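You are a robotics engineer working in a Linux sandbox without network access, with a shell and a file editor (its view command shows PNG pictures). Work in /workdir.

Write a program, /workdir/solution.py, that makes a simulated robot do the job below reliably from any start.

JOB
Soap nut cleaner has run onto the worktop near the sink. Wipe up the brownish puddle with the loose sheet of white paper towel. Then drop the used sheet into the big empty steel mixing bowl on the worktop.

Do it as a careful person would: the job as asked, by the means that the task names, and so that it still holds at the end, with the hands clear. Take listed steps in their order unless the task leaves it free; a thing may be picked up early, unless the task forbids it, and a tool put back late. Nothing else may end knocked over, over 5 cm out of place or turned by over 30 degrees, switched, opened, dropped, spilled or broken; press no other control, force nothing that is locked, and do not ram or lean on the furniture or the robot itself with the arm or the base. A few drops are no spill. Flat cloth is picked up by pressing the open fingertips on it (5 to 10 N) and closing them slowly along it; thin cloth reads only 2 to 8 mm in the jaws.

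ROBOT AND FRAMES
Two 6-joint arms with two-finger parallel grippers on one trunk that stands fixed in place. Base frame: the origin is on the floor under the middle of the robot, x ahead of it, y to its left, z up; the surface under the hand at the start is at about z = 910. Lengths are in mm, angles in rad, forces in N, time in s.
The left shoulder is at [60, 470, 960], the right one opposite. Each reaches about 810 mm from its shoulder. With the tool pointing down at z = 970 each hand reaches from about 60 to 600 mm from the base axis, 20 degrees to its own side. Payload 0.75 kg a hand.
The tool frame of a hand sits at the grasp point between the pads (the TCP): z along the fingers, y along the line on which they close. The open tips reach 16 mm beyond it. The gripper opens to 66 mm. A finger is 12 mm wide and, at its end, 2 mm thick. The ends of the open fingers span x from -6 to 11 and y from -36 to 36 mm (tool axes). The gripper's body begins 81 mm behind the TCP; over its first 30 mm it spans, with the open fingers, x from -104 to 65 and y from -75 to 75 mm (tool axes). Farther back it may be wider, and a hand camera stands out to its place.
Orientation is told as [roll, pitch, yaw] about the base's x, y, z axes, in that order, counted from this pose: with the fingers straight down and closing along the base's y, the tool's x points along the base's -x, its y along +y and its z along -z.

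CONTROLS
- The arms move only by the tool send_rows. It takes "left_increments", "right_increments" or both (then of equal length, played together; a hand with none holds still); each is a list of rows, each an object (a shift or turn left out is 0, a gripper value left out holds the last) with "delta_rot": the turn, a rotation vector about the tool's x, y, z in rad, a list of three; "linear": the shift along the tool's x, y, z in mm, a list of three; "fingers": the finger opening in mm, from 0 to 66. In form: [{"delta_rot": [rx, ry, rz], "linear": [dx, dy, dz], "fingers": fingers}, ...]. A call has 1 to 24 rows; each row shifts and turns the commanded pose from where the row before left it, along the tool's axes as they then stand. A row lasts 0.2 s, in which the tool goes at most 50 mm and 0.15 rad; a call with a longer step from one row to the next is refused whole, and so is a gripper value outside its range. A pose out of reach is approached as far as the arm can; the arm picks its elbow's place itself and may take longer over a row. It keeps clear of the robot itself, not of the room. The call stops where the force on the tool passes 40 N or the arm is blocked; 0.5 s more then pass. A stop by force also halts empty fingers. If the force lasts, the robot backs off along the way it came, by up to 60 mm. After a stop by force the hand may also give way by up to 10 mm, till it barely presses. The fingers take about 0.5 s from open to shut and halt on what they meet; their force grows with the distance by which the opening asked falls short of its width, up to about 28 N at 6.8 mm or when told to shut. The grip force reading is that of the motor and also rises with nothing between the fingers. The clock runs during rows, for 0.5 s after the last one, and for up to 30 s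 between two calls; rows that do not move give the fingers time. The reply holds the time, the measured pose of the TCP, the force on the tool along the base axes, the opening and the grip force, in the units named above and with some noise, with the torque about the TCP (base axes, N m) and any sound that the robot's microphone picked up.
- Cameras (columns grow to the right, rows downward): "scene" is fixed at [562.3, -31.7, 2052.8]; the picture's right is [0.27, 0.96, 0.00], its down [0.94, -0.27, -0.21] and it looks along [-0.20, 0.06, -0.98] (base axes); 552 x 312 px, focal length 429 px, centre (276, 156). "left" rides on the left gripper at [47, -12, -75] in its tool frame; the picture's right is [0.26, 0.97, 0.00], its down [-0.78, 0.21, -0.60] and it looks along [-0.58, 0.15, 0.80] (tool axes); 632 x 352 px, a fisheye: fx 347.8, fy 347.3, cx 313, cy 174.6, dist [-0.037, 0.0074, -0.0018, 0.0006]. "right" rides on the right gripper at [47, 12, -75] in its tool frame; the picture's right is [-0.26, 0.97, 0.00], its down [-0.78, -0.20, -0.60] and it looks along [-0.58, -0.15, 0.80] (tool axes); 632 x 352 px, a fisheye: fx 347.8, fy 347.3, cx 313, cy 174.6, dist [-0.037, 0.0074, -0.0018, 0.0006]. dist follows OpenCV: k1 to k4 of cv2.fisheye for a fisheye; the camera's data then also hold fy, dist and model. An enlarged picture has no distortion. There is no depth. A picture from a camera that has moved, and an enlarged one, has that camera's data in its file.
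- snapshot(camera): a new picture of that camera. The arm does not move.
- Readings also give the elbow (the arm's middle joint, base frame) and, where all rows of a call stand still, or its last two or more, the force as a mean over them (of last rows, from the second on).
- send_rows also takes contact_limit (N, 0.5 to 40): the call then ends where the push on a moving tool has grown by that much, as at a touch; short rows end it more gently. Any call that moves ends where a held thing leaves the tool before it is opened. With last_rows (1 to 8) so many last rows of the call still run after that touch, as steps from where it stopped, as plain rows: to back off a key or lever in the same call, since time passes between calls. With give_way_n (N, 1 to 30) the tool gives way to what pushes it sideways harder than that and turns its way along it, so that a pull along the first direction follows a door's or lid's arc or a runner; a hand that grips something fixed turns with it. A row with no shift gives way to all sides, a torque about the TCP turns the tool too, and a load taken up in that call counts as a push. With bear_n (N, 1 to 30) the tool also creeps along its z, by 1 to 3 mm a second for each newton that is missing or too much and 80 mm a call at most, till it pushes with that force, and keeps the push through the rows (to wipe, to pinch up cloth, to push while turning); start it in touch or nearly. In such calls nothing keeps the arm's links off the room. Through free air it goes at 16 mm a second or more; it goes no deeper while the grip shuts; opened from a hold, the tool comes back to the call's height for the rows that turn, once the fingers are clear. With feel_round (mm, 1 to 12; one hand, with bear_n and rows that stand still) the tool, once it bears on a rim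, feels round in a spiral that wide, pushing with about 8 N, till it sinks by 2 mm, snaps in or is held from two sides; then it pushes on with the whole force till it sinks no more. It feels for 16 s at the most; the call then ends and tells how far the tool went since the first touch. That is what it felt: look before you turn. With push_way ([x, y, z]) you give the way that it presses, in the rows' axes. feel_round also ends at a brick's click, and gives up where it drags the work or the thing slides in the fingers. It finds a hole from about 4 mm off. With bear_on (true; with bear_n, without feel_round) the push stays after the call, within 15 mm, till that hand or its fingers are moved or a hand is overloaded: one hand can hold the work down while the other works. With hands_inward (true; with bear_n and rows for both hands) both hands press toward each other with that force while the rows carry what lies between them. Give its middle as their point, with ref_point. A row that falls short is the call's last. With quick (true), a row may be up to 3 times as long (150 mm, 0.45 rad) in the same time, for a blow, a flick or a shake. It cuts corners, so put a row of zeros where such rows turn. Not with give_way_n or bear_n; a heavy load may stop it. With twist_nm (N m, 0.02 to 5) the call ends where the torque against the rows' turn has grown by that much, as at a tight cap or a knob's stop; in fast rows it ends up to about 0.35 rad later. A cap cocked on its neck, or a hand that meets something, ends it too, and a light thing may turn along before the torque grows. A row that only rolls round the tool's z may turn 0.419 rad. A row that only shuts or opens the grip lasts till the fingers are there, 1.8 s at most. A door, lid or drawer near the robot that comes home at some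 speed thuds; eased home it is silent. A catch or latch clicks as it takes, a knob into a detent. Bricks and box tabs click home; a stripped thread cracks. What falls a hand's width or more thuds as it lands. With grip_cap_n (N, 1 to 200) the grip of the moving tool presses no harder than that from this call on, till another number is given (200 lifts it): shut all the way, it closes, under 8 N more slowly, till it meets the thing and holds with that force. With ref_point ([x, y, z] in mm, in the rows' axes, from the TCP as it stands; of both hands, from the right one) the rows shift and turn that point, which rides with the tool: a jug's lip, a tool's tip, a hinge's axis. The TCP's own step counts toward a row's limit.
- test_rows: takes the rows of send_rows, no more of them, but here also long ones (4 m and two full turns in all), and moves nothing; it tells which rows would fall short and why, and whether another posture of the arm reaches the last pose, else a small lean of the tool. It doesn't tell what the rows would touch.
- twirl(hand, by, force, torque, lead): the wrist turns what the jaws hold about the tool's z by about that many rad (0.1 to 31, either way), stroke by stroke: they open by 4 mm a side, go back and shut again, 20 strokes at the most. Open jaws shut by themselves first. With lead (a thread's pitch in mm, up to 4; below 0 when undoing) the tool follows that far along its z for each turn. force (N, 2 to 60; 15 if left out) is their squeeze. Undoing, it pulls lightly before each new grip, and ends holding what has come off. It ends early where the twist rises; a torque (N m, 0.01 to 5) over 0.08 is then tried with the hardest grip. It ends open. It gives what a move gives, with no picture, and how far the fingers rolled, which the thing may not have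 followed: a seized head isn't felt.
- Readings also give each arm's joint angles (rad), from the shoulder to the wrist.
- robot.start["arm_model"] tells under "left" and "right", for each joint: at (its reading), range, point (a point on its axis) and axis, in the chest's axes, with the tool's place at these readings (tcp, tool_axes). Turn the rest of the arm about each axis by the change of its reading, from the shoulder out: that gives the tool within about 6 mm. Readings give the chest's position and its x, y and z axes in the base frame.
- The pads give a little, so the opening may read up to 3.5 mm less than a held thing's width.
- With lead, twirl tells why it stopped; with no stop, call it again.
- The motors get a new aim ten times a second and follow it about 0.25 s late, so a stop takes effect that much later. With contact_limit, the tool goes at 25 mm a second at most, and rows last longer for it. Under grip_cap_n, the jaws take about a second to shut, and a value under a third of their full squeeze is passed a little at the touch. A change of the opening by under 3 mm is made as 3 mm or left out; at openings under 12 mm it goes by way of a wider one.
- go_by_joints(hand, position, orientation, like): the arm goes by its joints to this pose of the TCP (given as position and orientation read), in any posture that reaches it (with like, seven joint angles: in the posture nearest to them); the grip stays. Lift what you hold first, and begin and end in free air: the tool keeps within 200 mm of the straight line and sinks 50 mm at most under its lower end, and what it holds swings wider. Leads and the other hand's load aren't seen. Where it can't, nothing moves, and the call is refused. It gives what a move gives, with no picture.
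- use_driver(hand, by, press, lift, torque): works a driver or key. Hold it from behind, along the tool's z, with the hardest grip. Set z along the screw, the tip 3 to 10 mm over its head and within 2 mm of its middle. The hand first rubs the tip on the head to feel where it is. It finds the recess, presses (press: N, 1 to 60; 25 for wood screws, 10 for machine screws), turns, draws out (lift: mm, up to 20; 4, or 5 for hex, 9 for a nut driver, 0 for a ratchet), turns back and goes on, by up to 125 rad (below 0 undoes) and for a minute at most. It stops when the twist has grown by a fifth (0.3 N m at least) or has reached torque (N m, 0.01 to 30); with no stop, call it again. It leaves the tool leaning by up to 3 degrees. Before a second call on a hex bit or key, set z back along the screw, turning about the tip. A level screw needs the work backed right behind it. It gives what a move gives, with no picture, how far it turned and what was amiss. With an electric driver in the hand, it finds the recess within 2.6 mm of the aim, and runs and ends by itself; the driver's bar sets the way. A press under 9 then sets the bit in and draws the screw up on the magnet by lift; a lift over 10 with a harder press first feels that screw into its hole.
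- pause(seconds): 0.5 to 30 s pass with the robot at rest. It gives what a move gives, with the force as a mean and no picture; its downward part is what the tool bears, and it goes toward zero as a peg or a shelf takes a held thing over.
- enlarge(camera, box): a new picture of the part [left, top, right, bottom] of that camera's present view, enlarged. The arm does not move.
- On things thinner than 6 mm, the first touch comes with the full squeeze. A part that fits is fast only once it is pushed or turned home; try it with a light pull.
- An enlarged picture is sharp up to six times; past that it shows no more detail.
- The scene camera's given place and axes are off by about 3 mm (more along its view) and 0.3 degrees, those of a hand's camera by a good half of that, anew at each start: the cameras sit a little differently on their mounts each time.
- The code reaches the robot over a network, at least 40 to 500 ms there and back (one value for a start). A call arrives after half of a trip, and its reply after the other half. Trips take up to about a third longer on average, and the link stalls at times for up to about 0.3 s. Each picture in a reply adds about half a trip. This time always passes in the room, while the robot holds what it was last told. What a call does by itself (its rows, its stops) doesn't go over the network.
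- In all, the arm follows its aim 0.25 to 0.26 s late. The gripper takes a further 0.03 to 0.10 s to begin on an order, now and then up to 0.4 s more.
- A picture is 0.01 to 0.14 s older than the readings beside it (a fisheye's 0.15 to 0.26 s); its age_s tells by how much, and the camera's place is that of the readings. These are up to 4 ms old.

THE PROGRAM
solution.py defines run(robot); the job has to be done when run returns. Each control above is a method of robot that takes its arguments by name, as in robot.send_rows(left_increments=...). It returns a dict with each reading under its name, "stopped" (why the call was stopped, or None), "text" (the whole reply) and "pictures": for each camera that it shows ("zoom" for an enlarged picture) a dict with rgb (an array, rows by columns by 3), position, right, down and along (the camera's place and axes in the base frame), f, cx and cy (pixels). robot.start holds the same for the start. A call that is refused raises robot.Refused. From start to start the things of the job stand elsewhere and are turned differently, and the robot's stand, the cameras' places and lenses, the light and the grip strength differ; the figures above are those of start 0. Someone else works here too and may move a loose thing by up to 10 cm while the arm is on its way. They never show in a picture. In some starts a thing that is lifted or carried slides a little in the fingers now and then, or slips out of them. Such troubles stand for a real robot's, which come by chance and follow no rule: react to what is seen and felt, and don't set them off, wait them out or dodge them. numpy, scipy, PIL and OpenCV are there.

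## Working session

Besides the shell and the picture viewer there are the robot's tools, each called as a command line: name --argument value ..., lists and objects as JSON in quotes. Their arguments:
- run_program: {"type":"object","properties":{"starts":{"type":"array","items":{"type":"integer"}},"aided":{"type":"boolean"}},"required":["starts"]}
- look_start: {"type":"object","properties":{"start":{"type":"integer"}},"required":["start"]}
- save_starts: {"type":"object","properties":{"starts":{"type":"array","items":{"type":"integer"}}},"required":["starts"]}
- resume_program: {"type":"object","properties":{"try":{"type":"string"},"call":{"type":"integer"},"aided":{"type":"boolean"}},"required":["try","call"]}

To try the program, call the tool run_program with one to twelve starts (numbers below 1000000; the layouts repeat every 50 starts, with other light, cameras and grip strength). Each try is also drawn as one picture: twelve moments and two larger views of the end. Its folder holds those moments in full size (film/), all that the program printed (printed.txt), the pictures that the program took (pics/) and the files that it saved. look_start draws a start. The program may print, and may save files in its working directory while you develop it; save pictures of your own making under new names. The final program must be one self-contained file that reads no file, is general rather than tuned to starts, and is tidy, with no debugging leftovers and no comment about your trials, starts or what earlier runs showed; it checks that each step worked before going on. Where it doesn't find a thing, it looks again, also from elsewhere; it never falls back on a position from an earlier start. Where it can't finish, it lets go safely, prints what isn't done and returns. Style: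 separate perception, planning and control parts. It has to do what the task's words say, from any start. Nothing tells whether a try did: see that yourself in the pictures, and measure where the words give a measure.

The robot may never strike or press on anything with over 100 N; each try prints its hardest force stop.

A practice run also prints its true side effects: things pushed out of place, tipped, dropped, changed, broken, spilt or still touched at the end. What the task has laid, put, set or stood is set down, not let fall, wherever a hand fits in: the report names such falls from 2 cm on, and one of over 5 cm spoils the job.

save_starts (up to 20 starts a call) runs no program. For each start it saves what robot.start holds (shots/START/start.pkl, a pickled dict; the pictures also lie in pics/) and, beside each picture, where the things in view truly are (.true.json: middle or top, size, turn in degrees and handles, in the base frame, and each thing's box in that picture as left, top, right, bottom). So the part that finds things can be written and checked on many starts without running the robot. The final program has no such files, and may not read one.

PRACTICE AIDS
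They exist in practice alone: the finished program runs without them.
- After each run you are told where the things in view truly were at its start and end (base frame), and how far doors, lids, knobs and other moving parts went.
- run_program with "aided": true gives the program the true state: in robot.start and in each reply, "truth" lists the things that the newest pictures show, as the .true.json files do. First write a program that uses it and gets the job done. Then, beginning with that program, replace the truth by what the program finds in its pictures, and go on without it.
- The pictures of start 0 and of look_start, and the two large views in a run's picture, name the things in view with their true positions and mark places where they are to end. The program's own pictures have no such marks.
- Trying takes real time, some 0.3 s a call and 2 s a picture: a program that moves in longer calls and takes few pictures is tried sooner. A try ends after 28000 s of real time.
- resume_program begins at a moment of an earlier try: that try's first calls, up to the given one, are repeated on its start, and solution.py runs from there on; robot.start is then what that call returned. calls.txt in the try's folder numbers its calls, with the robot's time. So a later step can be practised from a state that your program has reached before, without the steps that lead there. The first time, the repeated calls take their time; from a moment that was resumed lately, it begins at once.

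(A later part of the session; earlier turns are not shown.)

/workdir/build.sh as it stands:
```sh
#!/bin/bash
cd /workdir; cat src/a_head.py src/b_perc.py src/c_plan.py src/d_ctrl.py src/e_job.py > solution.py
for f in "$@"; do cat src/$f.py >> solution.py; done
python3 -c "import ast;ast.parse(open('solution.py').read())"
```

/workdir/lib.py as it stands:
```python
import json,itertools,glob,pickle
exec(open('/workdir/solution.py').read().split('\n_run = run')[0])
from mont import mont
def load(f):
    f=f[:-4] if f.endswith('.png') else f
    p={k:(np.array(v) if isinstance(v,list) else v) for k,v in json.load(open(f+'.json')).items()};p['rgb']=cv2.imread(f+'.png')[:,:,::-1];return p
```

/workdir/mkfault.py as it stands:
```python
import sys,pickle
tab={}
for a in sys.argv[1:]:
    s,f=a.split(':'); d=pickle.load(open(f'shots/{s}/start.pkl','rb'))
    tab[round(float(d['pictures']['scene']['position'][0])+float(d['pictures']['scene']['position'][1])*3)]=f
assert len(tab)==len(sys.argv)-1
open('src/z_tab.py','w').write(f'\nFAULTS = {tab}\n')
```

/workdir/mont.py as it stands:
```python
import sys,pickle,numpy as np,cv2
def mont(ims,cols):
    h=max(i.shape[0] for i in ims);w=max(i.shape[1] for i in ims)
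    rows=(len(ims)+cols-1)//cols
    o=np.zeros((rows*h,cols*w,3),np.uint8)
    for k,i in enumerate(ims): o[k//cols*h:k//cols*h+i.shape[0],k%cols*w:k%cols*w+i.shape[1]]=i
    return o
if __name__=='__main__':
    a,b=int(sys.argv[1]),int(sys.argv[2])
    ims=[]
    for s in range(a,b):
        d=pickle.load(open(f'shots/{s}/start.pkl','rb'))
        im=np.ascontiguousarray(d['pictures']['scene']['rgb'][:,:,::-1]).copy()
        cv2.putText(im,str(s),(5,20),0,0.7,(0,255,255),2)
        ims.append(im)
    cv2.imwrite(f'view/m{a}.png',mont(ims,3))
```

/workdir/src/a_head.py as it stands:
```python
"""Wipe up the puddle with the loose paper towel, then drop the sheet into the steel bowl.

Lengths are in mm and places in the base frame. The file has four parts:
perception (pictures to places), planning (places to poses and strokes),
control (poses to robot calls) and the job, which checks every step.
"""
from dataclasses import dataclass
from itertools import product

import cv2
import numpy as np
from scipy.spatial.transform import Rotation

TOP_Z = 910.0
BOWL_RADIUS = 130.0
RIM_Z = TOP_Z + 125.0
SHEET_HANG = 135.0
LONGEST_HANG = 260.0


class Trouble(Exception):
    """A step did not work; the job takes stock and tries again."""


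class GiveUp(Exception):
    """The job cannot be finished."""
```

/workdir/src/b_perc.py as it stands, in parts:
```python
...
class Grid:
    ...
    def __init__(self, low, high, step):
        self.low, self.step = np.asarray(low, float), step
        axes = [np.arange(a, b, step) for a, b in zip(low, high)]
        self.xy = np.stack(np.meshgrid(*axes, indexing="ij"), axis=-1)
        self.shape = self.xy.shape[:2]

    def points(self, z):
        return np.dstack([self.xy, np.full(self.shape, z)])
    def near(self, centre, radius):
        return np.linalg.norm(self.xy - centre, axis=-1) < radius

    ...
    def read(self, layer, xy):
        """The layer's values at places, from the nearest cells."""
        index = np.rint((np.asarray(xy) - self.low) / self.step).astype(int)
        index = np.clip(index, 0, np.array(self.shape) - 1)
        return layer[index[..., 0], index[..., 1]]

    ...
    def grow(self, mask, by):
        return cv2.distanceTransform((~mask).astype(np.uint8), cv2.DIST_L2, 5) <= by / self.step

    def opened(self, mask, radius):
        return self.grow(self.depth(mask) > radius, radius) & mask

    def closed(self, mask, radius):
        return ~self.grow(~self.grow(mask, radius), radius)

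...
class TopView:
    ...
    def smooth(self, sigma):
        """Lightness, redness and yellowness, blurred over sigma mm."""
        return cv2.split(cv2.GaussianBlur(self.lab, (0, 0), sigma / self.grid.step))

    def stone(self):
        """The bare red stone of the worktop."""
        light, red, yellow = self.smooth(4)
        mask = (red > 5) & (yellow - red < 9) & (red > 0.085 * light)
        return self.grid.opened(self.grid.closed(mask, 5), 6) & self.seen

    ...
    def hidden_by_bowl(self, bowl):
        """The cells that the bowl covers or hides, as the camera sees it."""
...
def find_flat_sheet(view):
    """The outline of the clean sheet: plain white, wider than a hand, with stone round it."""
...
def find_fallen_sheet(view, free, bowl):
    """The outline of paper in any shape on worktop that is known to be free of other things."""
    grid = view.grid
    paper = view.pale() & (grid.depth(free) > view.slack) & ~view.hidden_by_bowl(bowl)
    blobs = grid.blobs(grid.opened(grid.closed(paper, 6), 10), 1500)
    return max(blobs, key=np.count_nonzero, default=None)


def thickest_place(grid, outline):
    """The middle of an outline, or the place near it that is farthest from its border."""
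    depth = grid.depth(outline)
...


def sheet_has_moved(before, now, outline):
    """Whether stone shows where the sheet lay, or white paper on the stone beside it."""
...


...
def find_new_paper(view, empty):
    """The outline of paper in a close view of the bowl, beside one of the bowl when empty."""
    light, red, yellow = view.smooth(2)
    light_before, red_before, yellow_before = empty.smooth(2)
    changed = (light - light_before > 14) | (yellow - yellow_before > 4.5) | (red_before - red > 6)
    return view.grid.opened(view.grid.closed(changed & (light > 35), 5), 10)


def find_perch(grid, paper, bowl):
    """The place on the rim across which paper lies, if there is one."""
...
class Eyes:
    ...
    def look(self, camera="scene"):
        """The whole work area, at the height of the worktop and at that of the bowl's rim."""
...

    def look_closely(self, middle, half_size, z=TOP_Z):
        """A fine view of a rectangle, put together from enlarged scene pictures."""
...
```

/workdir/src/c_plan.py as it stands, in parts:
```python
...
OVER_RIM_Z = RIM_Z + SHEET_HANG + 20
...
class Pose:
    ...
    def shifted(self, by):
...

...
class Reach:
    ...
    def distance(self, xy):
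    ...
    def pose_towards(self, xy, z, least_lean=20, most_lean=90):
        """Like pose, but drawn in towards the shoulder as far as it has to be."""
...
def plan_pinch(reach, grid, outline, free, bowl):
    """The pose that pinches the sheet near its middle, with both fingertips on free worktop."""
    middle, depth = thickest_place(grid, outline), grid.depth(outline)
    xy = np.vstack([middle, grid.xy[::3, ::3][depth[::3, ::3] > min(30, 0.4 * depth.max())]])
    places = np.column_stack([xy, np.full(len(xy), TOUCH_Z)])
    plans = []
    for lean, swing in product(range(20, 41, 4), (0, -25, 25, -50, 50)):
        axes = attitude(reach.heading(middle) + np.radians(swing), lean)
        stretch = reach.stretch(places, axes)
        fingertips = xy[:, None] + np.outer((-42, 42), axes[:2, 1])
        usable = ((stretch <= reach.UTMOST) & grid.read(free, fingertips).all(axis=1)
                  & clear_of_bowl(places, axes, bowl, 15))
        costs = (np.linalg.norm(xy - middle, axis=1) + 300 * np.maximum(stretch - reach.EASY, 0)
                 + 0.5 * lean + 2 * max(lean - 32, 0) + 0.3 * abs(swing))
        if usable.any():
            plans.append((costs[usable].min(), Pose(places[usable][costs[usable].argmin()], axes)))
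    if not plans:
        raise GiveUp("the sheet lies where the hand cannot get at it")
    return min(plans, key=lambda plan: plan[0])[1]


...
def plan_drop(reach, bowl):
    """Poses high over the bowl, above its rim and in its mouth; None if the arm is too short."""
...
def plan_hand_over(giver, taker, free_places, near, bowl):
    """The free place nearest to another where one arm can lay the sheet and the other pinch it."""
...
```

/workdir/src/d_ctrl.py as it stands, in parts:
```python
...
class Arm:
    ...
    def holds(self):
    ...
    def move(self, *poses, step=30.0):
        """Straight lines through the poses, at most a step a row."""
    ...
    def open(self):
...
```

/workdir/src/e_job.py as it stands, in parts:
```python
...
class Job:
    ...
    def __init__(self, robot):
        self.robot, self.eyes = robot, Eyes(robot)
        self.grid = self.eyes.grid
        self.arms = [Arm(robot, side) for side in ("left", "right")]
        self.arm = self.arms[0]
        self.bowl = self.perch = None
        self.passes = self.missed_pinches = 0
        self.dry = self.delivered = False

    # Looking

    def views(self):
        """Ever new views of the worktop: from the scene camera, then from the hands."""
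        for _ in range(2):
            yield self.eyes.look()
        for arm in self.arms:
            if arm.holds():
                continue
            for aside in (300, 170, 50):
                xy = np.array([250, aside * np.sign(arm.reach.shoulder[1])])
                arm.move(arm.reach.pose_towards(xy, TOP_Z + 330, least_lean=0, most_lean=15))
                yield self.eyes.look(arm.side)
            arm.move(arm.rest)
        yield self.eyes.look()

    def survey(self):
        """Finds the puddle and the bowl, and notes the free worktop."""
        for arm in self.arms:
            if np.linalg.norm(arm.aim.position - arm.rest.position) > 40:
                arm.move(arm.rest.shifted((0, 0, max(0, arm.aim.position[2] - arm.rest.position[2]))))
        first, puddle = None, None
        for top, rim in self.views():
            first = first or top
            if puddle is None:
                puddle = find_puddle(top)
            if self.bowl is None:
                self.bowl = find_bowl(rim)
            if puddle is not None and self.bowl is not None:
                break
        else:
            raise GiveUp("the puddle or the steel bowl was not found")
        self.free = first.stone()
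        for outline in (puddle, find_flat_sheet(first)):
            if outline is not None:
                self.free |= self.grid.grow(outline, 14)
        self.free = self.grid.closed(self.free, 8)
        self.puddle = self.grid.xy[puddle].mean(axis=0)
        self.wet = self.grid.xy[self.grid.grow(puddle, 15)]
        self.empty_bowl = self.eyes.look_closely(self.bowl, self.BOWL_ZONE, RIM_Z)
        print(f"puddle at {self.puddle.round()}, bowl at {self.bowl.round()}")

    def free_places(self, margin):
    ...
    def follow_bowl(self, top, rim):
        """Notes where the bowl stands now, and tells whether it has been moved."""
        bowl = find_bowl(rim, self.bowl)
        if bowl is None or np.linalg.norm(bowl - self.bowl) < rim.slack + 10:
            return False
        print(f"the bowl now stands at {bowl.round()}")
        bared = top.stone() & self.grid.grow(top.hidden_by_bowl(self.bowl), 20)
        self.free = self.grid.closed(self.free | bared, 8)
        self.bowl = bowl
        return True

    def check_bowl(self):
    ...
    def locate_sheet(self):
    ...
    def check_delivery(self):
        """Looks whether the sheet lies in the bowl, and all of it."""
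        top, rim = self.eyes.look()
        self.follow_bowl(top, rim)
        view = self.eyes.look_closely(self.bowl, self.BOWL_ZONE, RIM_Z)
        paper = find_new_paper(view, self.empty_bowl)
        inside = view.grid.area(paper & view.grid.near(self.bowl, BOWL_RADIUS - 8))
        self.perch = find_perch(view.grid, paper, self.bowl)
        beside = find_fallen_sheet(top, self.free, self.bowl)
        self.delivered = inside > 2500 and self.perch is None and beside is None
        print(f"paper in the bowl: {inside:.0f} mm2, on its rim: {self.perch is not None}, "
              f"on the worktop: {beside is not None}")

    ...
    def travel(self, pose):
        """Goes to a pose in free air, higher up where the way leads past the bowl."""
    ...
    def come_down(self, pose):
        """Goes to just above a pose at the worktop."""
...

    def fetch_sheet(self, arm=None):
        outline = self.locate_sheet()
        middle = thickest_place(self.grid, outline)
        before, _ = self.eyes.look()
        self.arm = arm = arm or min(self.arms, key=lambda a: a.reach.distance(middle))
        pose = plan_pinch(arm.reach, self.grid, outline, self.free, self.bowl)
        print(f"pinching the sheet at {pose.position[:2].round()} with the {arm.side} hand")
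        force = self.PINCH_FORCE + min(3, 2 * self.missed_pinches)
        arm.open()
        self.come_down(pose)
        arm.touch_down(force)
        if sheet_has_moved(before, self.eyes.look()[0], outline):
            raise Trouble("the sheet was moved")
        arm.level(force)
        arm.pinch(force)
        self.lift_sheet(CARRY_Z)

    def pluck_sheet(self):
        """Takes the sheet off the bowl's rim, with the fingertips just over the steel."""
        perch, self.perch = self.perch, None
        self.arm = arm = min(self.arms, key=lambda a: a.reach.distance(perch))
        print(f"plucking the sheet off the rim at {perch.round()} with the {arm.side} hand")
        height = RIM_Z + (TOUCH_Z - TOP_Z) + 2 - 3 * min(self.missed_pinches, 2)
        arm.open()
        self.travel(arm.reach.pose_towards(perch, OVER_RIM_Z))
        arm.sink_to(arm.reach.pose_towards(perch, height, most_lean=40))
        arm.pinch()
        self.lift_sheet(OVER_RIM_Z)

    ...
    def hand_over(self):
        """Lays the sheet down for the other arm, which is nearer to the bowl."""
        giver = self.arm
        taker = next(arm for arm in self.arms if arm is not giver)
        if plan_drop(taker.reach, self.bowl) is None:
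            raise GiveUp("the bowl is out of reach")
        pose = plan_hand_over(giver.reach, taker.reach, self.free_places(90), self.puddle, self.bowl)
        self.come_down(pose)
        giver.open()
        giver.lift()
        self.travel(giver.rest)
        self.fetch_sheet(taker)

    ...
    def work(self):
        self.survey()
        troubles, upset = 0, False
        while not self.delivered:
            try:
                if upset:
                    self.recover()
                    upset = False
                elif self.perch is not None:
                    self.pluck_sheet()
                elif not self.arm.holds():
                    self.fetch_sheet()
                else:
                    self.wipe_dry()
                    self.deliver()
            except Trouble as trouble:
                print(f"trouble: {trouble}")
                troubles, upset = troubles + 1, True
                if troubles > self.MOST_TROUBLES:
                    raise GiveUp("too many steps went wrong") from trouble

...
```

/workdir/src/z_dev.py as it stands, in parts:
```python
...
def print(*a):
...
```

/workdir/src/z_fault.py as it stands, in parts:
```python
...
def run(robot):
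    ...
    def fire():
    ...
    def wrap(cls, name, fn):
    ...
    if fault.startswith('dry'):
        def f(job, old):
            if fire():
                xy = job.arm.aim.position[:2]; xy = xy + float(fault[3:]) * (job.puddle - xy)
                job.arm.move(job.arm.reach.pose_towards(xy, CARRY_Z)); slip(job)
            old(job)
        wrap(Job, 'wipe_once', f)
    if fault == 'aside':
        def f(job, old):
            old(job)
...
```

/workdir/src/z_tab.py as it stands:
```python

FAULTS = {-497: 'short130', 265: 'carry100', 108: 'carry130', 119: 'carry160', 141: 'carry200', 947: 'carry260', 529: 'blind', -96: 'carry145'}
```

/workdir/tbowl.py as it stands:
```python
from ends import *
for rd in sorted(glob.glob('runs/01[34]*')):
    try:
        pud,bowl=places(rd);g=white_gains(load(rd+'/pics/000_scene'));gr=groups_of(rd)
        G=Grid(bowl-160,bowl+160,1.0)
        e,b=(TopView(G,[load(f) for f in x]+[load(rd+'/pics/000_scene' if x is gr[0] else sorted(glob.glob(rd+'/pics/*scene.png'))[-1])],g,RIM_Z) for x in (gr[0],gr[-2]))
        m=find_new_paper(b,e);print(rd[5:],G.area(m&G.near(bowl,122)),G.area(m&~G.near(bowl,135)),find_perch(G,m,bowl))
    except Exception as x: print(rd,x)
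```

View /workdir/view/a.png

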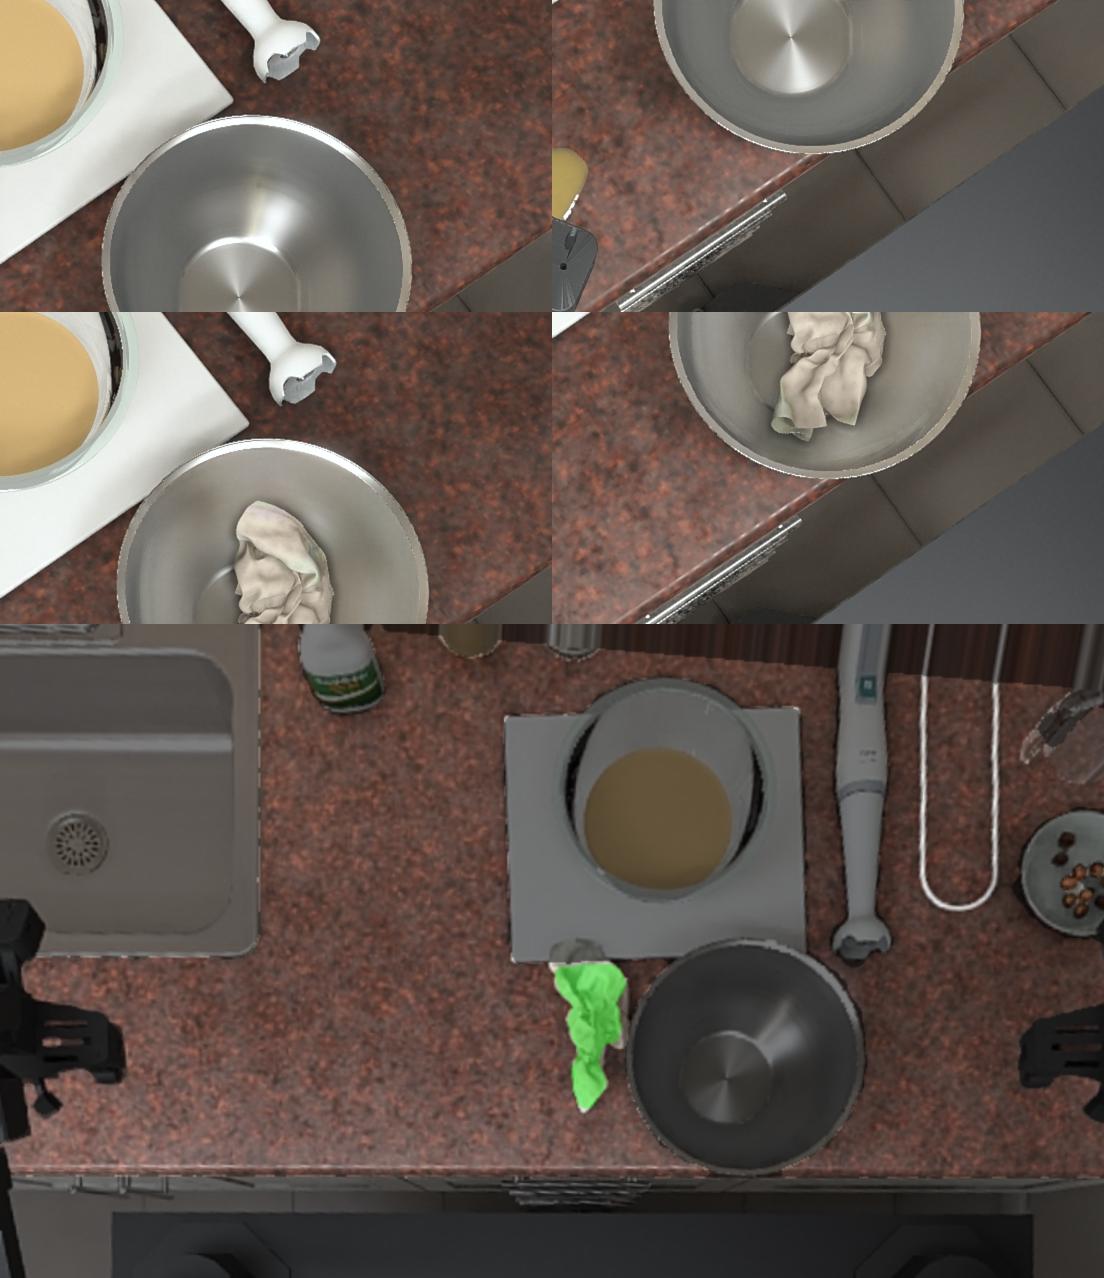

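```bash
cd /workdir && python3 - <<'E'
def sub(p,*pairs):
    s=open(p).read()
    for a,b in pairs:
        assert s.count(a)==1,(p,a,s.count(a))
        s=s.replace(a,b)
    open(p,'w').write(s)

sub('src/b_perc.py',
('''        self.shape = self.xy.shape[:2]
''','''        self.shape = self.xy.shape[:2]
        self.middle = (self.low + high) / 2
'''),
('''    light, red, yellow = view.smooth(2)
    light_before, red_before, yellow_before = empty.smooth(2)
    changed = (light - light_before > 14) | (yellow - yellow_before > 4.5) | (red_before - red > 6)
    return view.grid.opened(view.grid.closed(changed & (light > 35), 5), 10)
''','''    grid, now = view.grid, np.dstack(view.smooth(2))
    change = now - np.dstack(empty.smooth(2))
    change -= np.median(change[~grid.near(grid.middle, BOWL_RADIUS + 10)], axis=0)
    lighter, redder, yellower = np.moveaxis(change, -1, 0)
    paper = ((lighter > 14) | (yellower > 4.5) | (redder < -6)) & (now[..., 0] > 35)
    return grid.opened(grid.closed(paper, 5), 10)
'''))

sub('src/c_plan.py',
('''    """The pose that pinches the sheet near its middle, with both fingertips on free worktop."""''',
 '''    """The pose that pinches the sheet near its middle, both fingertips on free worktop, or None."""'''),
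('''    if not plans:
        raise GiveUp("the sheet lies where the hand cannot get at it")
    return min(plans, key=lambda plan: plan[0])[1]
''','''    return min(plans, key=lambda plan: plan[0])[1] if plans else None
'''))

sub('src/e_job.py',
('''        for arm in self.arms:
            if arm.holds():
                continue
            for aside in (300, 170, 50):
                xy = np.array([250, aside * np.sign(arm.reach.shoulder[1])])
                arm.move(arm.reach.pose_towards(xy, TOP_Z + 330, least_lean=0, most_lean=15))
                yield self.eyes.look(arm.side)
            arm.move(arm.rest)
        yield self.eyes.look()
''','''        for arm in self.arms:
            if not arm.holds():
                yield from self.look_round(arm)
        yield self.eyes.look()

    def look_round(self, arm):
        """Views from a hand's camera, taken on a tour that ends at rest."""
        views = []
        for aside in (300, 170, 50):
            xy = np.array([250, aside * np.sign(arm.reach.shoulder[1])])
            arm.move(arm.reach.pose_towards(xy, TOP_Z + 330, least_lean=0, most_lean=15))
            views.append(self.eyes.look(arm.side))
        arm.move(arm.rest)
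        return views[::-1]
'''),
('''                arm.move(arm.rest.shifted((0, 0, max(0, arm.aim.position[2] - arm.rest.position[2]))))
''','''                higher = max(0, arm.aim.position[2] - arm.rest.position[2])
                arm.move(arm.rest.shifted((0, 0, higher)))
'''),
('''        self.empty_bowl = self.eyes.look_closely(self.bowl, self.BOWL_ZONE, RIM_Z)
        print(f"puddle''','''        self.empty_bowl = self.look_into_bowl()
        print(f"puddle'''),
('''        if bowl is None or np.linalg.norm(bowl - self.bowl) < rim.slack + 10:
            return False
        print(f"the bowl now stands at {bowl.round()}")
        bared = top.stone() & self.grid.grow(top.hidden_by_bowl(self.bowl), 20)
        self.free = self.grid.closed(self.free | bared, 8)
        self.bowl = bowl
        return True
''','''        shift = 0 if bowl is None else np.linalg.norm(bowl - self.bowl)
        moved = shift > rim.slack + 10
        if moved:
            print(f"the bowl now stands at {bowl.round()}")
            bared = top.stone() & self.grid.grow(top.hidden_by_bowl(self.bowl), 20)
            self.free = self.grid.closed(self.free | bared, 8)
        if shift > rim.slack:
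            self.bowl = bowl
        return moved

    def look_into_bowl(self):
        return self.eyes.look_closely(self.bowl, self.BOWL_ZONE, RIM_Z)

    def knows_empty_bowl(self):
        """Whether the close view of the empty bowl shows it where it stands now."""
        return np.linalg.norm(self.empty_bowl.grid.middle - self.bowl) < 7
'''),
('''        view = self.eyes.look_closely(self.bowl, self.BOWL_ZONE, RIM_Z)
        paper =''','''        view = self.look_into_bowl()
        paper ='''),
('''        self.perch = find_perch(view.grid, paper, self.bowl)
''','''        self.perch = find_perch(view.grid, paper, self.bowl) if self.knows_empty_bowl() else None
'''),
('''    def fetch_sheet(self, arm=None):
        outline = self.locate_sheet()
        middle = thickest_place(self.grid, outline)
        before, _ = self.eyes.look()
        self.arm = arm = arm or min(self.arms, key=lambda a: a.reach.distance(middle))
        pose = plan_pinch(arm.reach, self.grid, outline, self.free, self.bowl)
''','''    def fetch_sheet(self, arms):
        """Pinches the sheet up off the worktop, with the nearest of these arms that can."""
        outline = self.locate_sheet()
        middle = thickest_place(self.grid, outline)
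        before, _ = self.eyes.look()
        for arm in sorted(arms, key=lambda a: a.reach.distance(middle)):
            pose = plan_pinch(arm.reach, self.grid, outline, self.free, self.bowl)
            if pose is not None:
                break
        else:
            raise GiveUp("the sheet lies where no hand can get at it")
        self.arm = arm
'''),
('''        perch, self.perch = self.perch, None
''','''        if self.missed_pinches > 2:
            raise GiveUp("the sheet could not be taken off the rim")
        perch, self.perch = self.perch, None
'''),
("3 * min(self.missed_pinches, 2)","3 * self.missed_pinches"),
('''        pose = plan_hand_over(giver.reach, taker.reach, self.free_places(90), self.puddle, self.bowl)
        self.come_down(pose)
''','''        places = self.free_places(90)
        self.come_down(plan_hand_over(giver.reach, taker.reach, places, self.puddle, self.bowl))
'''),
("self.fetch_sheet(taker)","self.fetch_sheet([taker])"),
("self.fetch_sheet()","self.fetch_sheet(self.arms)"),
('''        arm = self.arm
        plan = plan_drop(arm.reach, self.bowl)
''','''        arm = self.arm
        if not self.knows_empty_bowl():
            self.travel(arm.rest.shifted((0, 0, OVER_RIM_Z - arm.rest.position[2])))
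            self.follow_bowl(*self.eyes.look())
            self.empty_bowl = self.look_into_bowl()
        plan = plan_drop(arm.reach, self.bowl)
'''))
sub('src/z_fault.py',
('''        def f(job, old):
            gen = old(job); next(gen); next(gen)
            yield from gen
        wrap(Job, 'views', f)
''','''        def f(job, old):
            gen = old(job); top, rim = next(gen); next(gen)
            if fire():
                rim.seen[:] = False
                yield top, rim
            yield from gen
        wrap(Job, 'views', f)
'''))
E
./build.sh; cat ends.py; sed -i 's/runs\/01\[34\]\*/runs\/01[346]*/' tbowl.py; python3 tbowl.py
```

```text
from lib import *
import sys,re
def groups_of(rd):
    groups=[];last=-9
    for f in sorted(glob.glob(rd+'/pics/*_zoom.png')):
        n=int(f.split('/')[-1].split('_')[0])
        if n!=last+1: groups.append([])
        groups[-1].append(f);last=n
    return groups
def places(rd):
    m=re.search(r'puddle at \[\s*(-?\d+)\.\s+(-?\d+)\.\], bowl at \[\s*(-?\d+)\.\s+(-?\d+)\.\]',open(rd+'/printed.txt').read())
    return np.array([float(m[1]),float(m[2])]),np.array([float(m[3]),float(m[4])])
def bgr(v): return (cv2.cvtColor(v.lab,cv2.COLOR_LAB2BGR)*255*v.seen[...,None]).astype('u1')[::-1,::-1].copy()
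if __name__=='__main__':
    ims=[]
    for rd in sorted(glob.glob(f'runs/{sys.argv[1]}*')):
        pud,bowl=places(rd);g=white_gains(load(rd+'/pics/000_scene'));gr=groups_of(rd)
        v=TopView(Grid(pud-(140,210),pud+(140,210),1.0),[load(f) for f in gr[-1]],g)
        b=TopView(Grid(bowl-140,bowl+140,1.0),[load(f) for f in gr[-2]],g,RIM_Z)
        im=np.hstack([bgr(v),bgr(b)]);cv2.putText(im,rd[5:],(5,18),0,0.55,(0,255,255),2);ims.append(im)
    cv2.imwrite('view/a.png',mont(ims,3))
013_start10 7763.0 0.0 None
013_start101 9889.0 0.0 None
013_start11 11259.0 0.0 None
013_start115 5681.0 0.0 None
013_start117 10267.0 0.0 None
013_start3 26078.0 0.0 None
013_start4 15572.0 0.0 None
013_start5 10467.0 0.0 None
013_start6 9275.0 0.0 None
013_start69 11454.0 0.0 None
013_start8 9423.0 0.0 None
013_start9 10341.0 0.0 None
014_start13 16746.0 0.0 None
014_start14 6318.0 0.0 None
014_start15 5173.0 0.0 None
014_start16 14557.0 0.0 None
014_start17 4517.0 2012.0 [340.90824606 -56.0167964 ]
014_start18 0.0 317.0 None
014_start19 18112.0 0.0 None
014_start50 1198.0 0.0 None
014_start52 13322.0 0.0 None
014_start53 15368.0 0.0 None
014_start54 0.0 0.0 None
014_start55 15222.0 0.0 None
016_start12 6284.0 0.0 None
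016_start13 7592.0 0.0 None
016_start14 0.0 2422.0 None
016_start16 7381.0 0.0 None
016_start17 18134.0 0.0 None
016_start18 9177.0 0.0 None
016_start50 19115.0 218.0 None
016_start57 27255.0 0.0 None
```

```bash
cd /workdir && cat > tmove.py <<'E'
from lib import *
import lib,builtins,copy;pr=builtins.print;lib.print=lambda *a:None
ims=[]
for s in (0,3,7,12,17,101):
    d=pickle.load(open(f'shots/{s}/start.pkl','rb'));p=d['pictures']['scene']
    class Rb:
        start=d
        def snapshot(s,camera): return d
        def enlarge(s,camera,box): return {'pictures':{'zoom':p}}
        def send_rows(s,**k): return d
    j=Job(Rb());j.survey();G=j.grid;top,rim=j.eyes.look();o=find_flat_sheet(top);m0=thickest_place(G,o)
    og=G.grow(o,8);stone=np.median(top.lab[top.stone()&G.near(m0,250)],axis=0);out=[]
    for r in (50,100):
      for a in range(0,360,45):
        sh=np.rint(r*np.array([np.cos(np.radians(a)),np.sin(np.radians(a))])/2).astype(int)
        t=copy.copy(top);t.lab=top.lab.copy();t.lab[og]=stone
        on=np.roll(o,sh,(0,1));t.lab[on]=np.roll(top.lab,sh,(0,1))[on]
        f=find_flat_sheet(t);kind='F'
        if f is None: f=find_fallen_sheet(t,j.free,j.bowl);kind='f'
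        pl=None if f is None else next((q for q in (plan_pinch(A.reach,G,f,j.free,j.bowl) for A in j.arms) if q is not None),None)
        out.append(f"{kind}{'M' if sheet_has_moved(top,t,o) else '-'}{'none' if pl is None else round(np.linalg.norm(pl.position[:2]-m0-2*sh))}")
    pr(s,' '.join(out))
E
python3 tmove.py
```

```text
0 FM9 FM12 FM22 FM11 FM0 FM0 FM6 FM7 FM33 FM31 FM15 FM19 FM0 FM4 FM7 FM28
3 FM0 FM11 FM22 FM11 FM0 FM0 FM10 FM0 FM11 FM24 FM26 FM19 FM0 FM8 FM12 FM6
7 FM6 FM11 FM22 FM11 FM0 FM0 FM70 FM0 FM21 FM24 FM22 FM19 FM0 FM59 FM28 FM54
12 FM0 FM11 FM20 FM9 FM0 FM0 FM6 FM0 FM10 FM22 FM23 FM17 FM0 FM4 FM8 FM4
17 FM9 FM10 FM22 FM11 FM0 FM0 FM36 FM7 FM51 FM24 FM12 FM21 FM0 FM28 FM21 FM54
101 FM0 FM13 FM22 FM14 FM0 FM0 FM36 FM0 FM40 FM24 FM19 FM19 FM0 FM43 FM12 FM46
```

```bash
cd /workdir && python3 mkfault.py 14:carry160 50:blind 15:carry150 19:carry175 52:bowl 53:handover && ./build.sh z_dev z_tab z_fault
```

```text
(no output)
```

run_program --starts '[14,50,15,19,52,53]'

```text
start 14: the program ran to its end; ended at 231 s after 95 calls; force stops 0; side effects: none; picture: runs/017_start14/film.png
truly, at the start (base frame, mm): paper towel middle [605.0, 234.0, 914.0], its own corners [[485.0, 334.0, 910.0], [497.0, 123.0, 914.0], [722.0, 134.0, 911.0], [709.0, 353.0, 910.0]], 96% lying open; steel mixing bowl middle [338.0, -188.0, 972.0], turned -2.0 degrees; whipping disc middle [497.0, -343.0, 942.0], turned to -0.0 degrees (shut 0.0, open 360.0); soap nut middle [541.0, -615.0, 923.0], turned -90.0 degrees; soap nut middle [553.0, -602.0, 923.0], turned -90.0 degrees; blender foot middle [574.0, -343.0, 941.0], turned -90.0 degrees; soap nut middle [561.0, -623.0, 923.0], turned -90.0 degrees; soap nut middle [575.0, -600.0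, 923.0], turned -90.0 degrees; soap nut middle [551.0, -641.0, 922.0], turned -90.0 degrees; soap nut dish middle [580.0, -610.0, 925.0], turned -90.0 degrees; soap nut middle [586.0, -613.0, 923.0], turned -90.0 degrees; soap nut middle [603.0, -591.0, 923.0], turned -90.0 degrees; soap nut middle [576.0, -648.0, 922.0], turned -90.0 degrees; soap nut middle [591.0, -634.0, 923.0], turned -90.0 degrees; soap nut middle [626.0, -598.0, 923.0], turned -90.0 degrees
truly, at the end (base frame, mm): paper towel middle [339.0, -195.0, 928.0], its own corners [[370.0, -129.0, 932.0], [323.0, -203.0, 914.0], [402.0, -194.0, 934.0], [335.0, -152.0, 915.0]], 20% lying open; steel mixing bowl middle [338.0, -188.0, 972.0], turned -2.0 degrees; whipping disc middle [497.0, -343.0, 942.0], turned to -0.0 degrees (shut 0.0, open 360.0); soap nut middle [541.0, -615.0, 923.0], turned -90.0 degrees; soap nut middle [553.0, -602.0, 923.0], turned -90.0 degrees; blender foot middle [574.0, -343.0, 941.0], turned -90.0 degrees; soap nut middle [561.0, -623.0, 923.0], turned -90.0 degrees; soap nut middle [575.0, -600.0, 923.0], turned -90.0 degrees; soap nut middle [551.0, -641.0, 922.0], turned -90.0 degrees; soap nut dish middle [580.0, -610.0, 925.0], turned -90.0 degrees; soap nut middle [586.0, -613.0, 923.0], turned -90.0 degrees; soap nut middle [603.0, -591.0, 923.0], turned -90.0 degrees; soap nut middle [576.0, -648.0, 922.0], turned -90.0 degrees; soap nut middle [591.0, -634.0, 923.0], turned -90.0 degrees; soap nut middle [626.0, -598.0, 923.0], turned -90.0 degrees
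truly, parts that move: whipping disc turns from 0 (shut) to 360 (open) degrees: -0 at the start, -0 to -0 on the way, -0 at the end; spray bottle trigger turns from 0 (shut) to 20 (open) degrees: -0 at the start, -0 to -0 on the way, -0 at the end; top drawer slides from 0 (shut) to 635 (open) mm: 0 at the start, 0 to 0 on the way, 0 at the end; second drawer slides from 0 (shut) to 635 (open) mm: 0 at the start, 0 to 0 on the way, 0 at the end
FAULT carry160
puddle at [345.  98.], bowl at [ 340. -188.]
pinching the sheet at [612. 234.] with the left hand
after 1 passes, 1330 mm2 of liquid are left
after 2 passes, 0 mm2 of liquid are left
injected slip at [ 341.  -28. 1295.]
trouble: the sheet has left the fingers
paper in the bowl: 0 mm2, on its rim: False, on the worktop: True
pinching the sheet at [334.   6.] with the left hand
paper in the bowl: 9737 mm2, on its rim: False, on the worktop: False
done: the worktop is dry and the sheet lies in the steel bowl

start 50: the program ran to its end; ended at 163 s after 97 calls; force stops 0; side effects: none; picture: runs/017_start50/film.png
truly, at the start (base frame, mm): paper towel middle [655.0, 234.0, 914.0], its own corners [[535.0, 334.0, 910.0], [547.0, 123.0, 914.0], [772.0, 134.0, 911.0], [759.0, 353.0, 910.0]], 96% lying open; steel mixing bowl middle [380.0, -176.0, 972.0], turned 96.0 degrees; whipping disc middle [547.0, -343.0, 942.0], turned to -0.0 degrees (shut 0.0, open 360.0); soap nut middle [591.0, -615.0, 923.0], turned -90.0 degrees; soap nut middle [603.0, -602.0, 923.0], turned -90.0 degrees; soap nut middle [611.0, -623.0, 923.0], turned -90.0 degrees; blender foot middle [624.0, -343.0, 941.0], turned -90.0 degrees; soap nut middle [601.0, -641.0, 922.0], turned -90.0 degrees; soap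 nut middle [625.0, -600.0, 923.0], turned -90.0 degrees; soap nut dish middle [630.0, -610.0, 925.0], turned -90.0 degrees; soap nut middle [636.0, -613.0, 923.0], turned -90.0 degrees; soap nut middle [653.0, -591.0, 923.0], turned -90.0 degrees; soap nut middle [626.0, -648.0, 922.0], turned -90.0 degrees; soap nut middle [641.0, -634.0, 923.0], turned -90.0 degrees
truly, at the end (base frame, mm): paper towel middle [386.0, -178.0, 934.0], its own corners [[328.0, -149.0, 928.0], [307.0, -155.0, 938.0], [443.0, -261.0, 976.0], [429.0, -156.0, 917.0]], 23% lying open; steel mixing bowl middle [380.0, -176.0, 972.0], turned 96.0 degrees; whipping disc middle [547.0, -343.0, 942.0], turned to -0.0 degrees (shut 0.0, open 360.0); soap nut middle [591.0, -615.0, 923.0], turned -90.0 degrees; soap nut middle [603.0, -602.0, 923.0], turned -90.0 degrees; blender foot middle [624.0, -343.0, 941.0], turned -90.0 degrees; soap nut middle [611.0, -623.0, 923.0], turned -90.0 degrees; soap nut middle [601.0, -641.0, 922.0], turned -90.0 degrees; soap nut middle [625.0, -600.0, 923.0], turned -90.0 degrees; soap nut dish middle [630.0, -610.0, 925.0], turned -90.0 degrees; soap nut middle [636.0, -613.0, 923.0], turned -90.0 degrees; soap nut middle [653.0, -591.0, 923.0], turned -90.0 degrees; soap nut middle [626.0, -648.0, 922.0], turned -90.0 degrees; soap nut middle [641.0, -634.0, 923.0], turned -90.0 degrees
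truly, parts that move: whipping disc turns from 0 (shut) to 360 (open) degrees: -0 at the start, -0 to -0 on the way, -0 at the end; spray bottle trigger turns from 0 (shut) to 20 (open) degrees: -0 at the start, -0 to -0 on the way, -0 at the end; top drawer slides from 0 (shut) to 635 (open) mm: 0 at the start, 0 to 0 on the way, 0 at the end; second drawer slides from 0 (shut) to 635 (open) mm: 0 at the start, 0 to 0 on the way, 0 at the end
FAULT blind
puddle at [391.  98.], bowl at [ 368. -182.]
pinching the sheet at [656. 222.] with the left hand
after 1 passes, 381 mm2 of liquid are left
after 2 passes, 0 mm2 of liquid are left
paper in the bowl: 14708 mm2, on its rim: False, on the worktop: False
done: the worktop is dry and the sheet lies in the steel bowl

start 15: the program ran to its end; ended at 178 s after 97 calls; force stops 0; side effects: none; picture: runs/017_start15/film.png
truly, at the start (base frame, mm): paper towel middle [605.0, 234.0, 914.0], its own corners [[485.0, 334.0, 910.0], [497.0, 123.0, 914.0], [722.0, 134.0, 911.0], [709.0, 353.0, 910.0]], 96% lying open; steel mixing bowl middle [337.0, -154.0, 972.0], turned 87.0 degrees; soap nut middle [541.0, -615.0, 923.0], turned -90.0 degrees; soap nut middle [553.0, -602.0, 923.0], turned -90.0 degrees; blender foot middle [574.0, -343.0, 941.0], turned -90.0 degrees; soap nut middle [561.0, -623.0, 923.0], turned -90.0 degrees; soap nut middle [575.0, -600.0, 923.0], turned -90.0 degrees; soap nut middle [551.0, -641.0, 922.0], turned -90.0 degrees; soap nut dish middle [580.0, -610.0, 925.0], turned -90.0 degrees; soap nut middle [586.0, -613.0, 923.0], turned -90.0 degrees; soap nut middle [603.0, -591.0, 923.0], turned -90.0 degrees; soap nut middle [576.0, -648.0, 922.0], turned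 -90.0 degrees; soap nut middle [591.0, -634.0, 923.0], turned -90.0 degrees; soap nut middle [626.0, -598.0, 923.0], turned -90.0 degrees
truly, at the end (base frame, mm): paper towel middle [348.0, -168.0, 930.0], its own corners [[282.0, -147.0, 921.0], [350.0, -169.0, 968.0], [360.0, -94.0, 923.0], [396.0, -151.0, 920.0]], 18% lying open; steel mixing bowl middle [337.0, -154.0, 972.0], turned 87.0 degrees; soap nut middle [541.0, -615.0, 923.0], turned -90.0 degrees; soap nut middle [553.0, -602.0, 923.0], turned -90.0 degrees; blender foot middle [574.0, -343.0, 941.0], turned -90.0 degrees; soap nut middle [561.0, -623.0, 923.0], turned -90.0 degrees; soap nut middle [575.0, -600.0, 923.0], turned -90.0 degrees; soap nut middle [551.0, -641.0, 922.0], turned -90.0 degrees; soap nut dish middle [580.0, -610.0, 925.0], turned -90.0 degrees; soap nut middle [586.0, -613.0, 923.0], turned -90.0 degrees; soap nut middle [603.0, -591.0, 923.0], turned -90.0 degrees; soap nut middle [576.0, -648.0, 922.0], turned -90.0 degrees; soap nut middle [591.0, -634.0, 923.0], turned -90.0 degrees; soap nut middle [626.0, -598.0, 923.0], turned -90.0 degrees
truly, parts that move: spray bottle trigger turns from 0 (shut) to 20 (open) degrees: -0 at the start, -0 to -0 on the way, -0 at the end
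FAULT carry150
puddle at [341.  94.], bowl at [ 340. -156.]
pinching the sheet at [602. 236.] with the left hand
after 1 passes, 658 mm2 of liquid are left
after 2 passes, 0 mm2 of liquid are left
injected slip at [ 340.   -6. 1295.]
trouble: the sheet has left the fingers
paper in the bowl: 0 mm2, on its rim: False, on the worktop: True
pinching the sheet at [388.  10.] with the left hand
paper in the bowl: 10826 mm2, on its rim: False, on the worktop: False
done: the worktop is dry and the sheet lies in the steel bowl

start 19: the program ran to its end; ended at 224 s after 98 calls; force stops 0; side effects: none; picture: runs/017_start19/film.png
truly, at the start (base frame, mm): paper towel middle [655.0, 284.0, 914.0], its own corners [[535.0, 384.0, 910.0], [547.0, 173.0, 914.0], [772.0, 184.0, 911.0], [759.0, 403.0, 910.0]], 96% lying open; steel mixing bowl middle [371.0, -179.0, 972.0], turned -3.0 degrees; soap nut middle [591.0, -565.0, 923.0], turned -90.0 degrees; soap nut middle [603.0, -552.0, 923.0], turned -90.0 degrees; soap nut middle [601.0, -591.0, 922.0], turned -90.0 degrees; soap nut middle [611.0, -573.0, 923.0], turned -90.0 degrees; soap nut middle [625.0, -550.0, 923.0], turned -90.0 degrees; soap nut dish middle [630.0, -560.0, 925.0], turned -90.0 degrees; soap nut middle [636.0, -563.0, 923.0], turned -90.0 degrees; soap nut middle [626.0, -598.0, 922.0], turned -90.0 degrees; soap nut middle [641.0, -584.0, 923.0], turned -90.0 degrees; soap nut middle [653.0, -541.0, 923.0], turned -90.0 degrees; blender foot middle [624.0, -293.0, 941.0], turned -90.0 degrees
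truly, at the end (base frame, mm): paper towel middle [360.0, -196.0, 929.0], its own corners [[319.0, -128.0, 954.0], [357.0, -237.0, 919.0], [393.0, -121.0, 922.0], [381.0, -204.0, 915.0]], 24% lying open; steel mixing bowl middle [371.0, -179.0, 972.0], turned -3.0 degrees; soap nut middle [591.0, -565.0, 923.0], turned -90.0 degrees; soap nut middle [603.0, -552.0, 923.0], turned -90.0 degrees; soap nut middle [601.0, -591.0, 922.0], turned -90.0 degrees; soap nut middle [611.0, -573.0, 923.0], turned -90.0 degrees; soap nut middle [625.0, -550.0, 923.0], turned -90.0 degrees; soap nut dish middle [630.0, -560.0, 925.0], turned -90.0 degrees; soap nut middle [636.0, -563.0, 923.0], turned -90.0 degrees; soap nut middle [626.0, -598.0, 922.0], turned -90.0 degrees; soap nut middle [641.0, -584.0, 923.0], turned -90.0 degrees; soap nut middle [653.0, -541.0, 923.0], turned -90.0 degrees; blender foot middle [624.0, -293.0, 941.0], turned -90.0 degrees
truly, parts that move: spray bottle trigger turns from 0 (shut) to 20 (open) degrees: -0 at the start, -0 to -0 on the way, -0 at the end; top drawer slides from 0 (shut) to 635 (open) mm: 0 at the start, 0 to 0 on the way, 0 at the end; second drawer slides from 0 (shut) to 635 (open) mm: 0 at the start, 0 to 0 on the way, 0 at the end
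FAULT carry175
puddle at [390. 153.], bowl at [ 372. -174.]
pinching the sheet at [654. 290.] with the left hand
after 1 passes, 98 mm2 of liquid are left
after 2 passes, 0 mm2 of liquid are left
injected slip at [3.770e+02 1.000e+00 1.295e+03]
trouble: the sheet has left the fingers
paper in the bowl: 0 mm2, on its rim: False, on the worktop: True
pinching the sheet at [380.   4.] with the left hand
paper in the bowl: 32874 mm2, on its rim: False, on the worktop: False
done: the worktop is dry and the sheet lies in the steel bowl

start 52: the program ran to its end; ended at 157 s after 81 calls; force stops 0; side effects: none; picture: runs/017_start52/film.png
truly, at the start (base frame, mm): paper towel middle [655.0, 284.0, 914.0], its own corners [[535.0, 384.0, 910.0], [547.0, 173.0, 914.0], [772.0, 184.0, 911.0], [759.0, 403.0, 910.0]], 96% lying open; steel mixing bowl middle [380.0, -85.0, 972.0], turned 173.0 degrees; soap nut middle [591.0, -565.0, 923.0], turned -90.0 degrees; soap nut middle [603.0, -552.0, 923.0], turned -90.0 degrees; soap nut middle [601.0, -591.0, 922.0], turned -90.0 degrees; soap nut middle [611.0, -573.0, 923.0], turned -90.0 degrees; soap nut middle [625.0, -550.0, 923.0], turned -90.0 degrees; soap nut dish middle [630.0, -560.0, 925.0], turned -90.0 degrees; soap nut middle [636.0, -563.0, 923.0], turned -90.0 degrees; soap nut middle [626.0, -598.0, 922.0], turned -90.0 degrees; soap nut middle [641.0, -584.0, 923.0], turned -90.0 degrees; soap nut middle [653.0, -541.0, 923.0], turned -90.0 degrees; blender foot middle [624.0, -293.0, 941.0], turned -90.0 degrees; soap nut middle [676.0, -548.0, 923.0], turned -90.0 degrees
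truly, at the end (base frame, mm): paper towel middle [385.0, -74.0, 931.0], its own corners [[344.0, -5.0, 954.0], [359.0, -52.0, 914.0], [421.0, -128.0, 918.0], [421.0, -84.0, 916.0]], 19% lying open; steel mixing bowl middle [380.0, -85.0, 972.0], turned 173.0 degrees; soap nut middle [591.0, -565.0, 923.0], turned -90.0 degrees; soap nut middle [603.0, -552.0, 923.0], turned -90.0 degrees; soap nut middle [601.0, -591.0, 922.0], turned -90.0 degrees; soap nut middle [611.0, -573.0, 923.0], turned -90.0 degrees; soap nut middle [625.0, -550.0, 923.0], turned -90.0 degrees; soap nut dish middle [630.0, -560.0, 925.0], turned -90.0 degrees; soap nut middle [636.0, -563.0, 923.0], turned -90.0 degrees; soap nut middle [626.0, -598.0, 922.0], turned -90.0 degrees; soap nut middle [641.0, -584.0, 923.0], turned -90.0 degrees; soap nut middle [653.0, -541.0, 923.0], turned -90.0 degrees; blender foot middle [624.0, -293.0, 941.0], turned -90.0 degrees; soap nut middle [676.0, -548.0, 923.0], turned -90.0 degrees
truly, parts that move: spray bottle trigger turns from 0 (shut) to 20 (open) degrees: -0 at the start, -0 to -0 on the way, -0 at the end; top drawer slides from 0 (shut) to 635 (open) mm: 0 at the start, 0 to 0 on the way, 0 at the end; second drawer slides from 0 (shut) to 635 (open) mm: 0 at the start, 0 to 0 on the way, 0 at the end
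FAULT bowl
puddle at [399. 156.], bowl at [390. -76.]
pinching the sheet at [662. 296.] with the left hand
after 1 passes, 428 mm2 of liquid are left
after 2 passes, 0 mm2 of liquid are left
the bowl now stands at [388. -76.]
paper in the bowl: 6959 mm2, on its rim: False, on the worktop: False
done: the worktop is dry and the sheet lies in the steel bowl

start 53: the program ran to its end; ended at 211 s after 90 calls; force stops 0; side effects: none; picture: runs/017_start53/film.png
truly, at the start (base frame, mm): paper towel middle [605.0, 234.0, 914.0], its own corners [[485.0, 334.0, 910.0], [497.0, 123.0, 914.0], [722.0, 134.0, 911.0], [709.0, 353.0, 910.0]], 96% lying open; steel mixing bowl middle [334.0, -186.0, 972.0], turned 92.0 degrees; soap nut middle [541.0, -615.0, 923.0], turned -90.0 degrees; soap nut middle [553.0, -602.0, 923.0], turned -90.0 degrees; blender foot middle [574.0, -343.0, 941.0], turned -90.0 degrees; soap nut middle [561.0, -623.0, 923.0], turned -90.0 degrees; soap nut middle [575.0, -600.0, 923.0], turned -90.0 degrees; soap nut middle [551.0, -641.0, 922.0], turned -90.0 degrees; soap nut dish middle [580.0, -610.0, 925.0], turned -90.0 degrees; soap nut middle [586.0, -613.0, 923.0], turned -90.0 degrees; soap nut middle [603.0, -591.0, 923.0], turned -90.0 degrees; soap nut middle [576.0, -648.0, 922.0], turned -90.0 degrees; soap nut middle [591.0, -634.0, 923.0], turned -90.0 degrees; soap nut middle [626.0, -598.0, 923.0], turned -90.0 degrees
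truly, at the end (base frame, mm): paper towel middle [332.0, -193.0, 926.0], its own corners [[266.0, -165.0, 932.0], [342.0, -197.0, 914.0], [330.0, -255.0, 970.0], [370.0, -172.0, 916.0]], 17% lying open; steel mixing bowl middle [334.0, -186.0, 972.0], turned 92.0 degrees; soap nut middle [541.0, -615.0, 923.0], turned -90.0 degrees; soap nut middle [553.0, -602.0, 923.0], turned -90.0 degrees; blender foot middle [574.0, -343.0, 941.0], turned -90.0 degrees; soap nut middle [561.0, -623.0, 923.0], turned -90.0 degrees; soap nut middle [575.0, -600.0, 923.0], turned -90.0 degrees; soap nut middle [551.0, -641.0, 922.0], turned -90.0 degrees; soap nut dish middle [580.0, -610.0, 925.0], turned -90.0 degrees; soap nut middle [586.0, -613.0, 923.0], turned -90.0 degrees; soap nut middle [603.0, -591.0, 923.0], turned -90.0 degrees; soap nut middle [576.0, -648.0, 922.0], turned -90.0 degrees; soap nut middle [591.0, -634.0, 923.0], turned -90.0 degrees; soap nut middle [626.0, -598.0, 923.0], turned -90.0 degrees
truly, parts that move: whipping disc turns from 0 (shut) to 360 (open) degrees: -0 at the start, -0 to -0 on the way, -0 at the end; spray bottle trigger turns from 0 (shut) to 20 (open) degrees: -0 at the start, -0 to -0 on the way, -0 at the end
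FAULT handover
puddle at [350.  89.], bowl at [ 346. -196.]
pinching the sheet at [614. 228.] with the left hand
after 1 passes, 557 mm2 of liquid are left
after 2 passes, 0 mm2 of liquid are left
pinching the sheet at [344.  76.] with the right hand
paper in the bowl: 5334 mm2, on its rim: False, on the worktop: False
done: the worktop is dry and the sheet lies in the steel bowl
```

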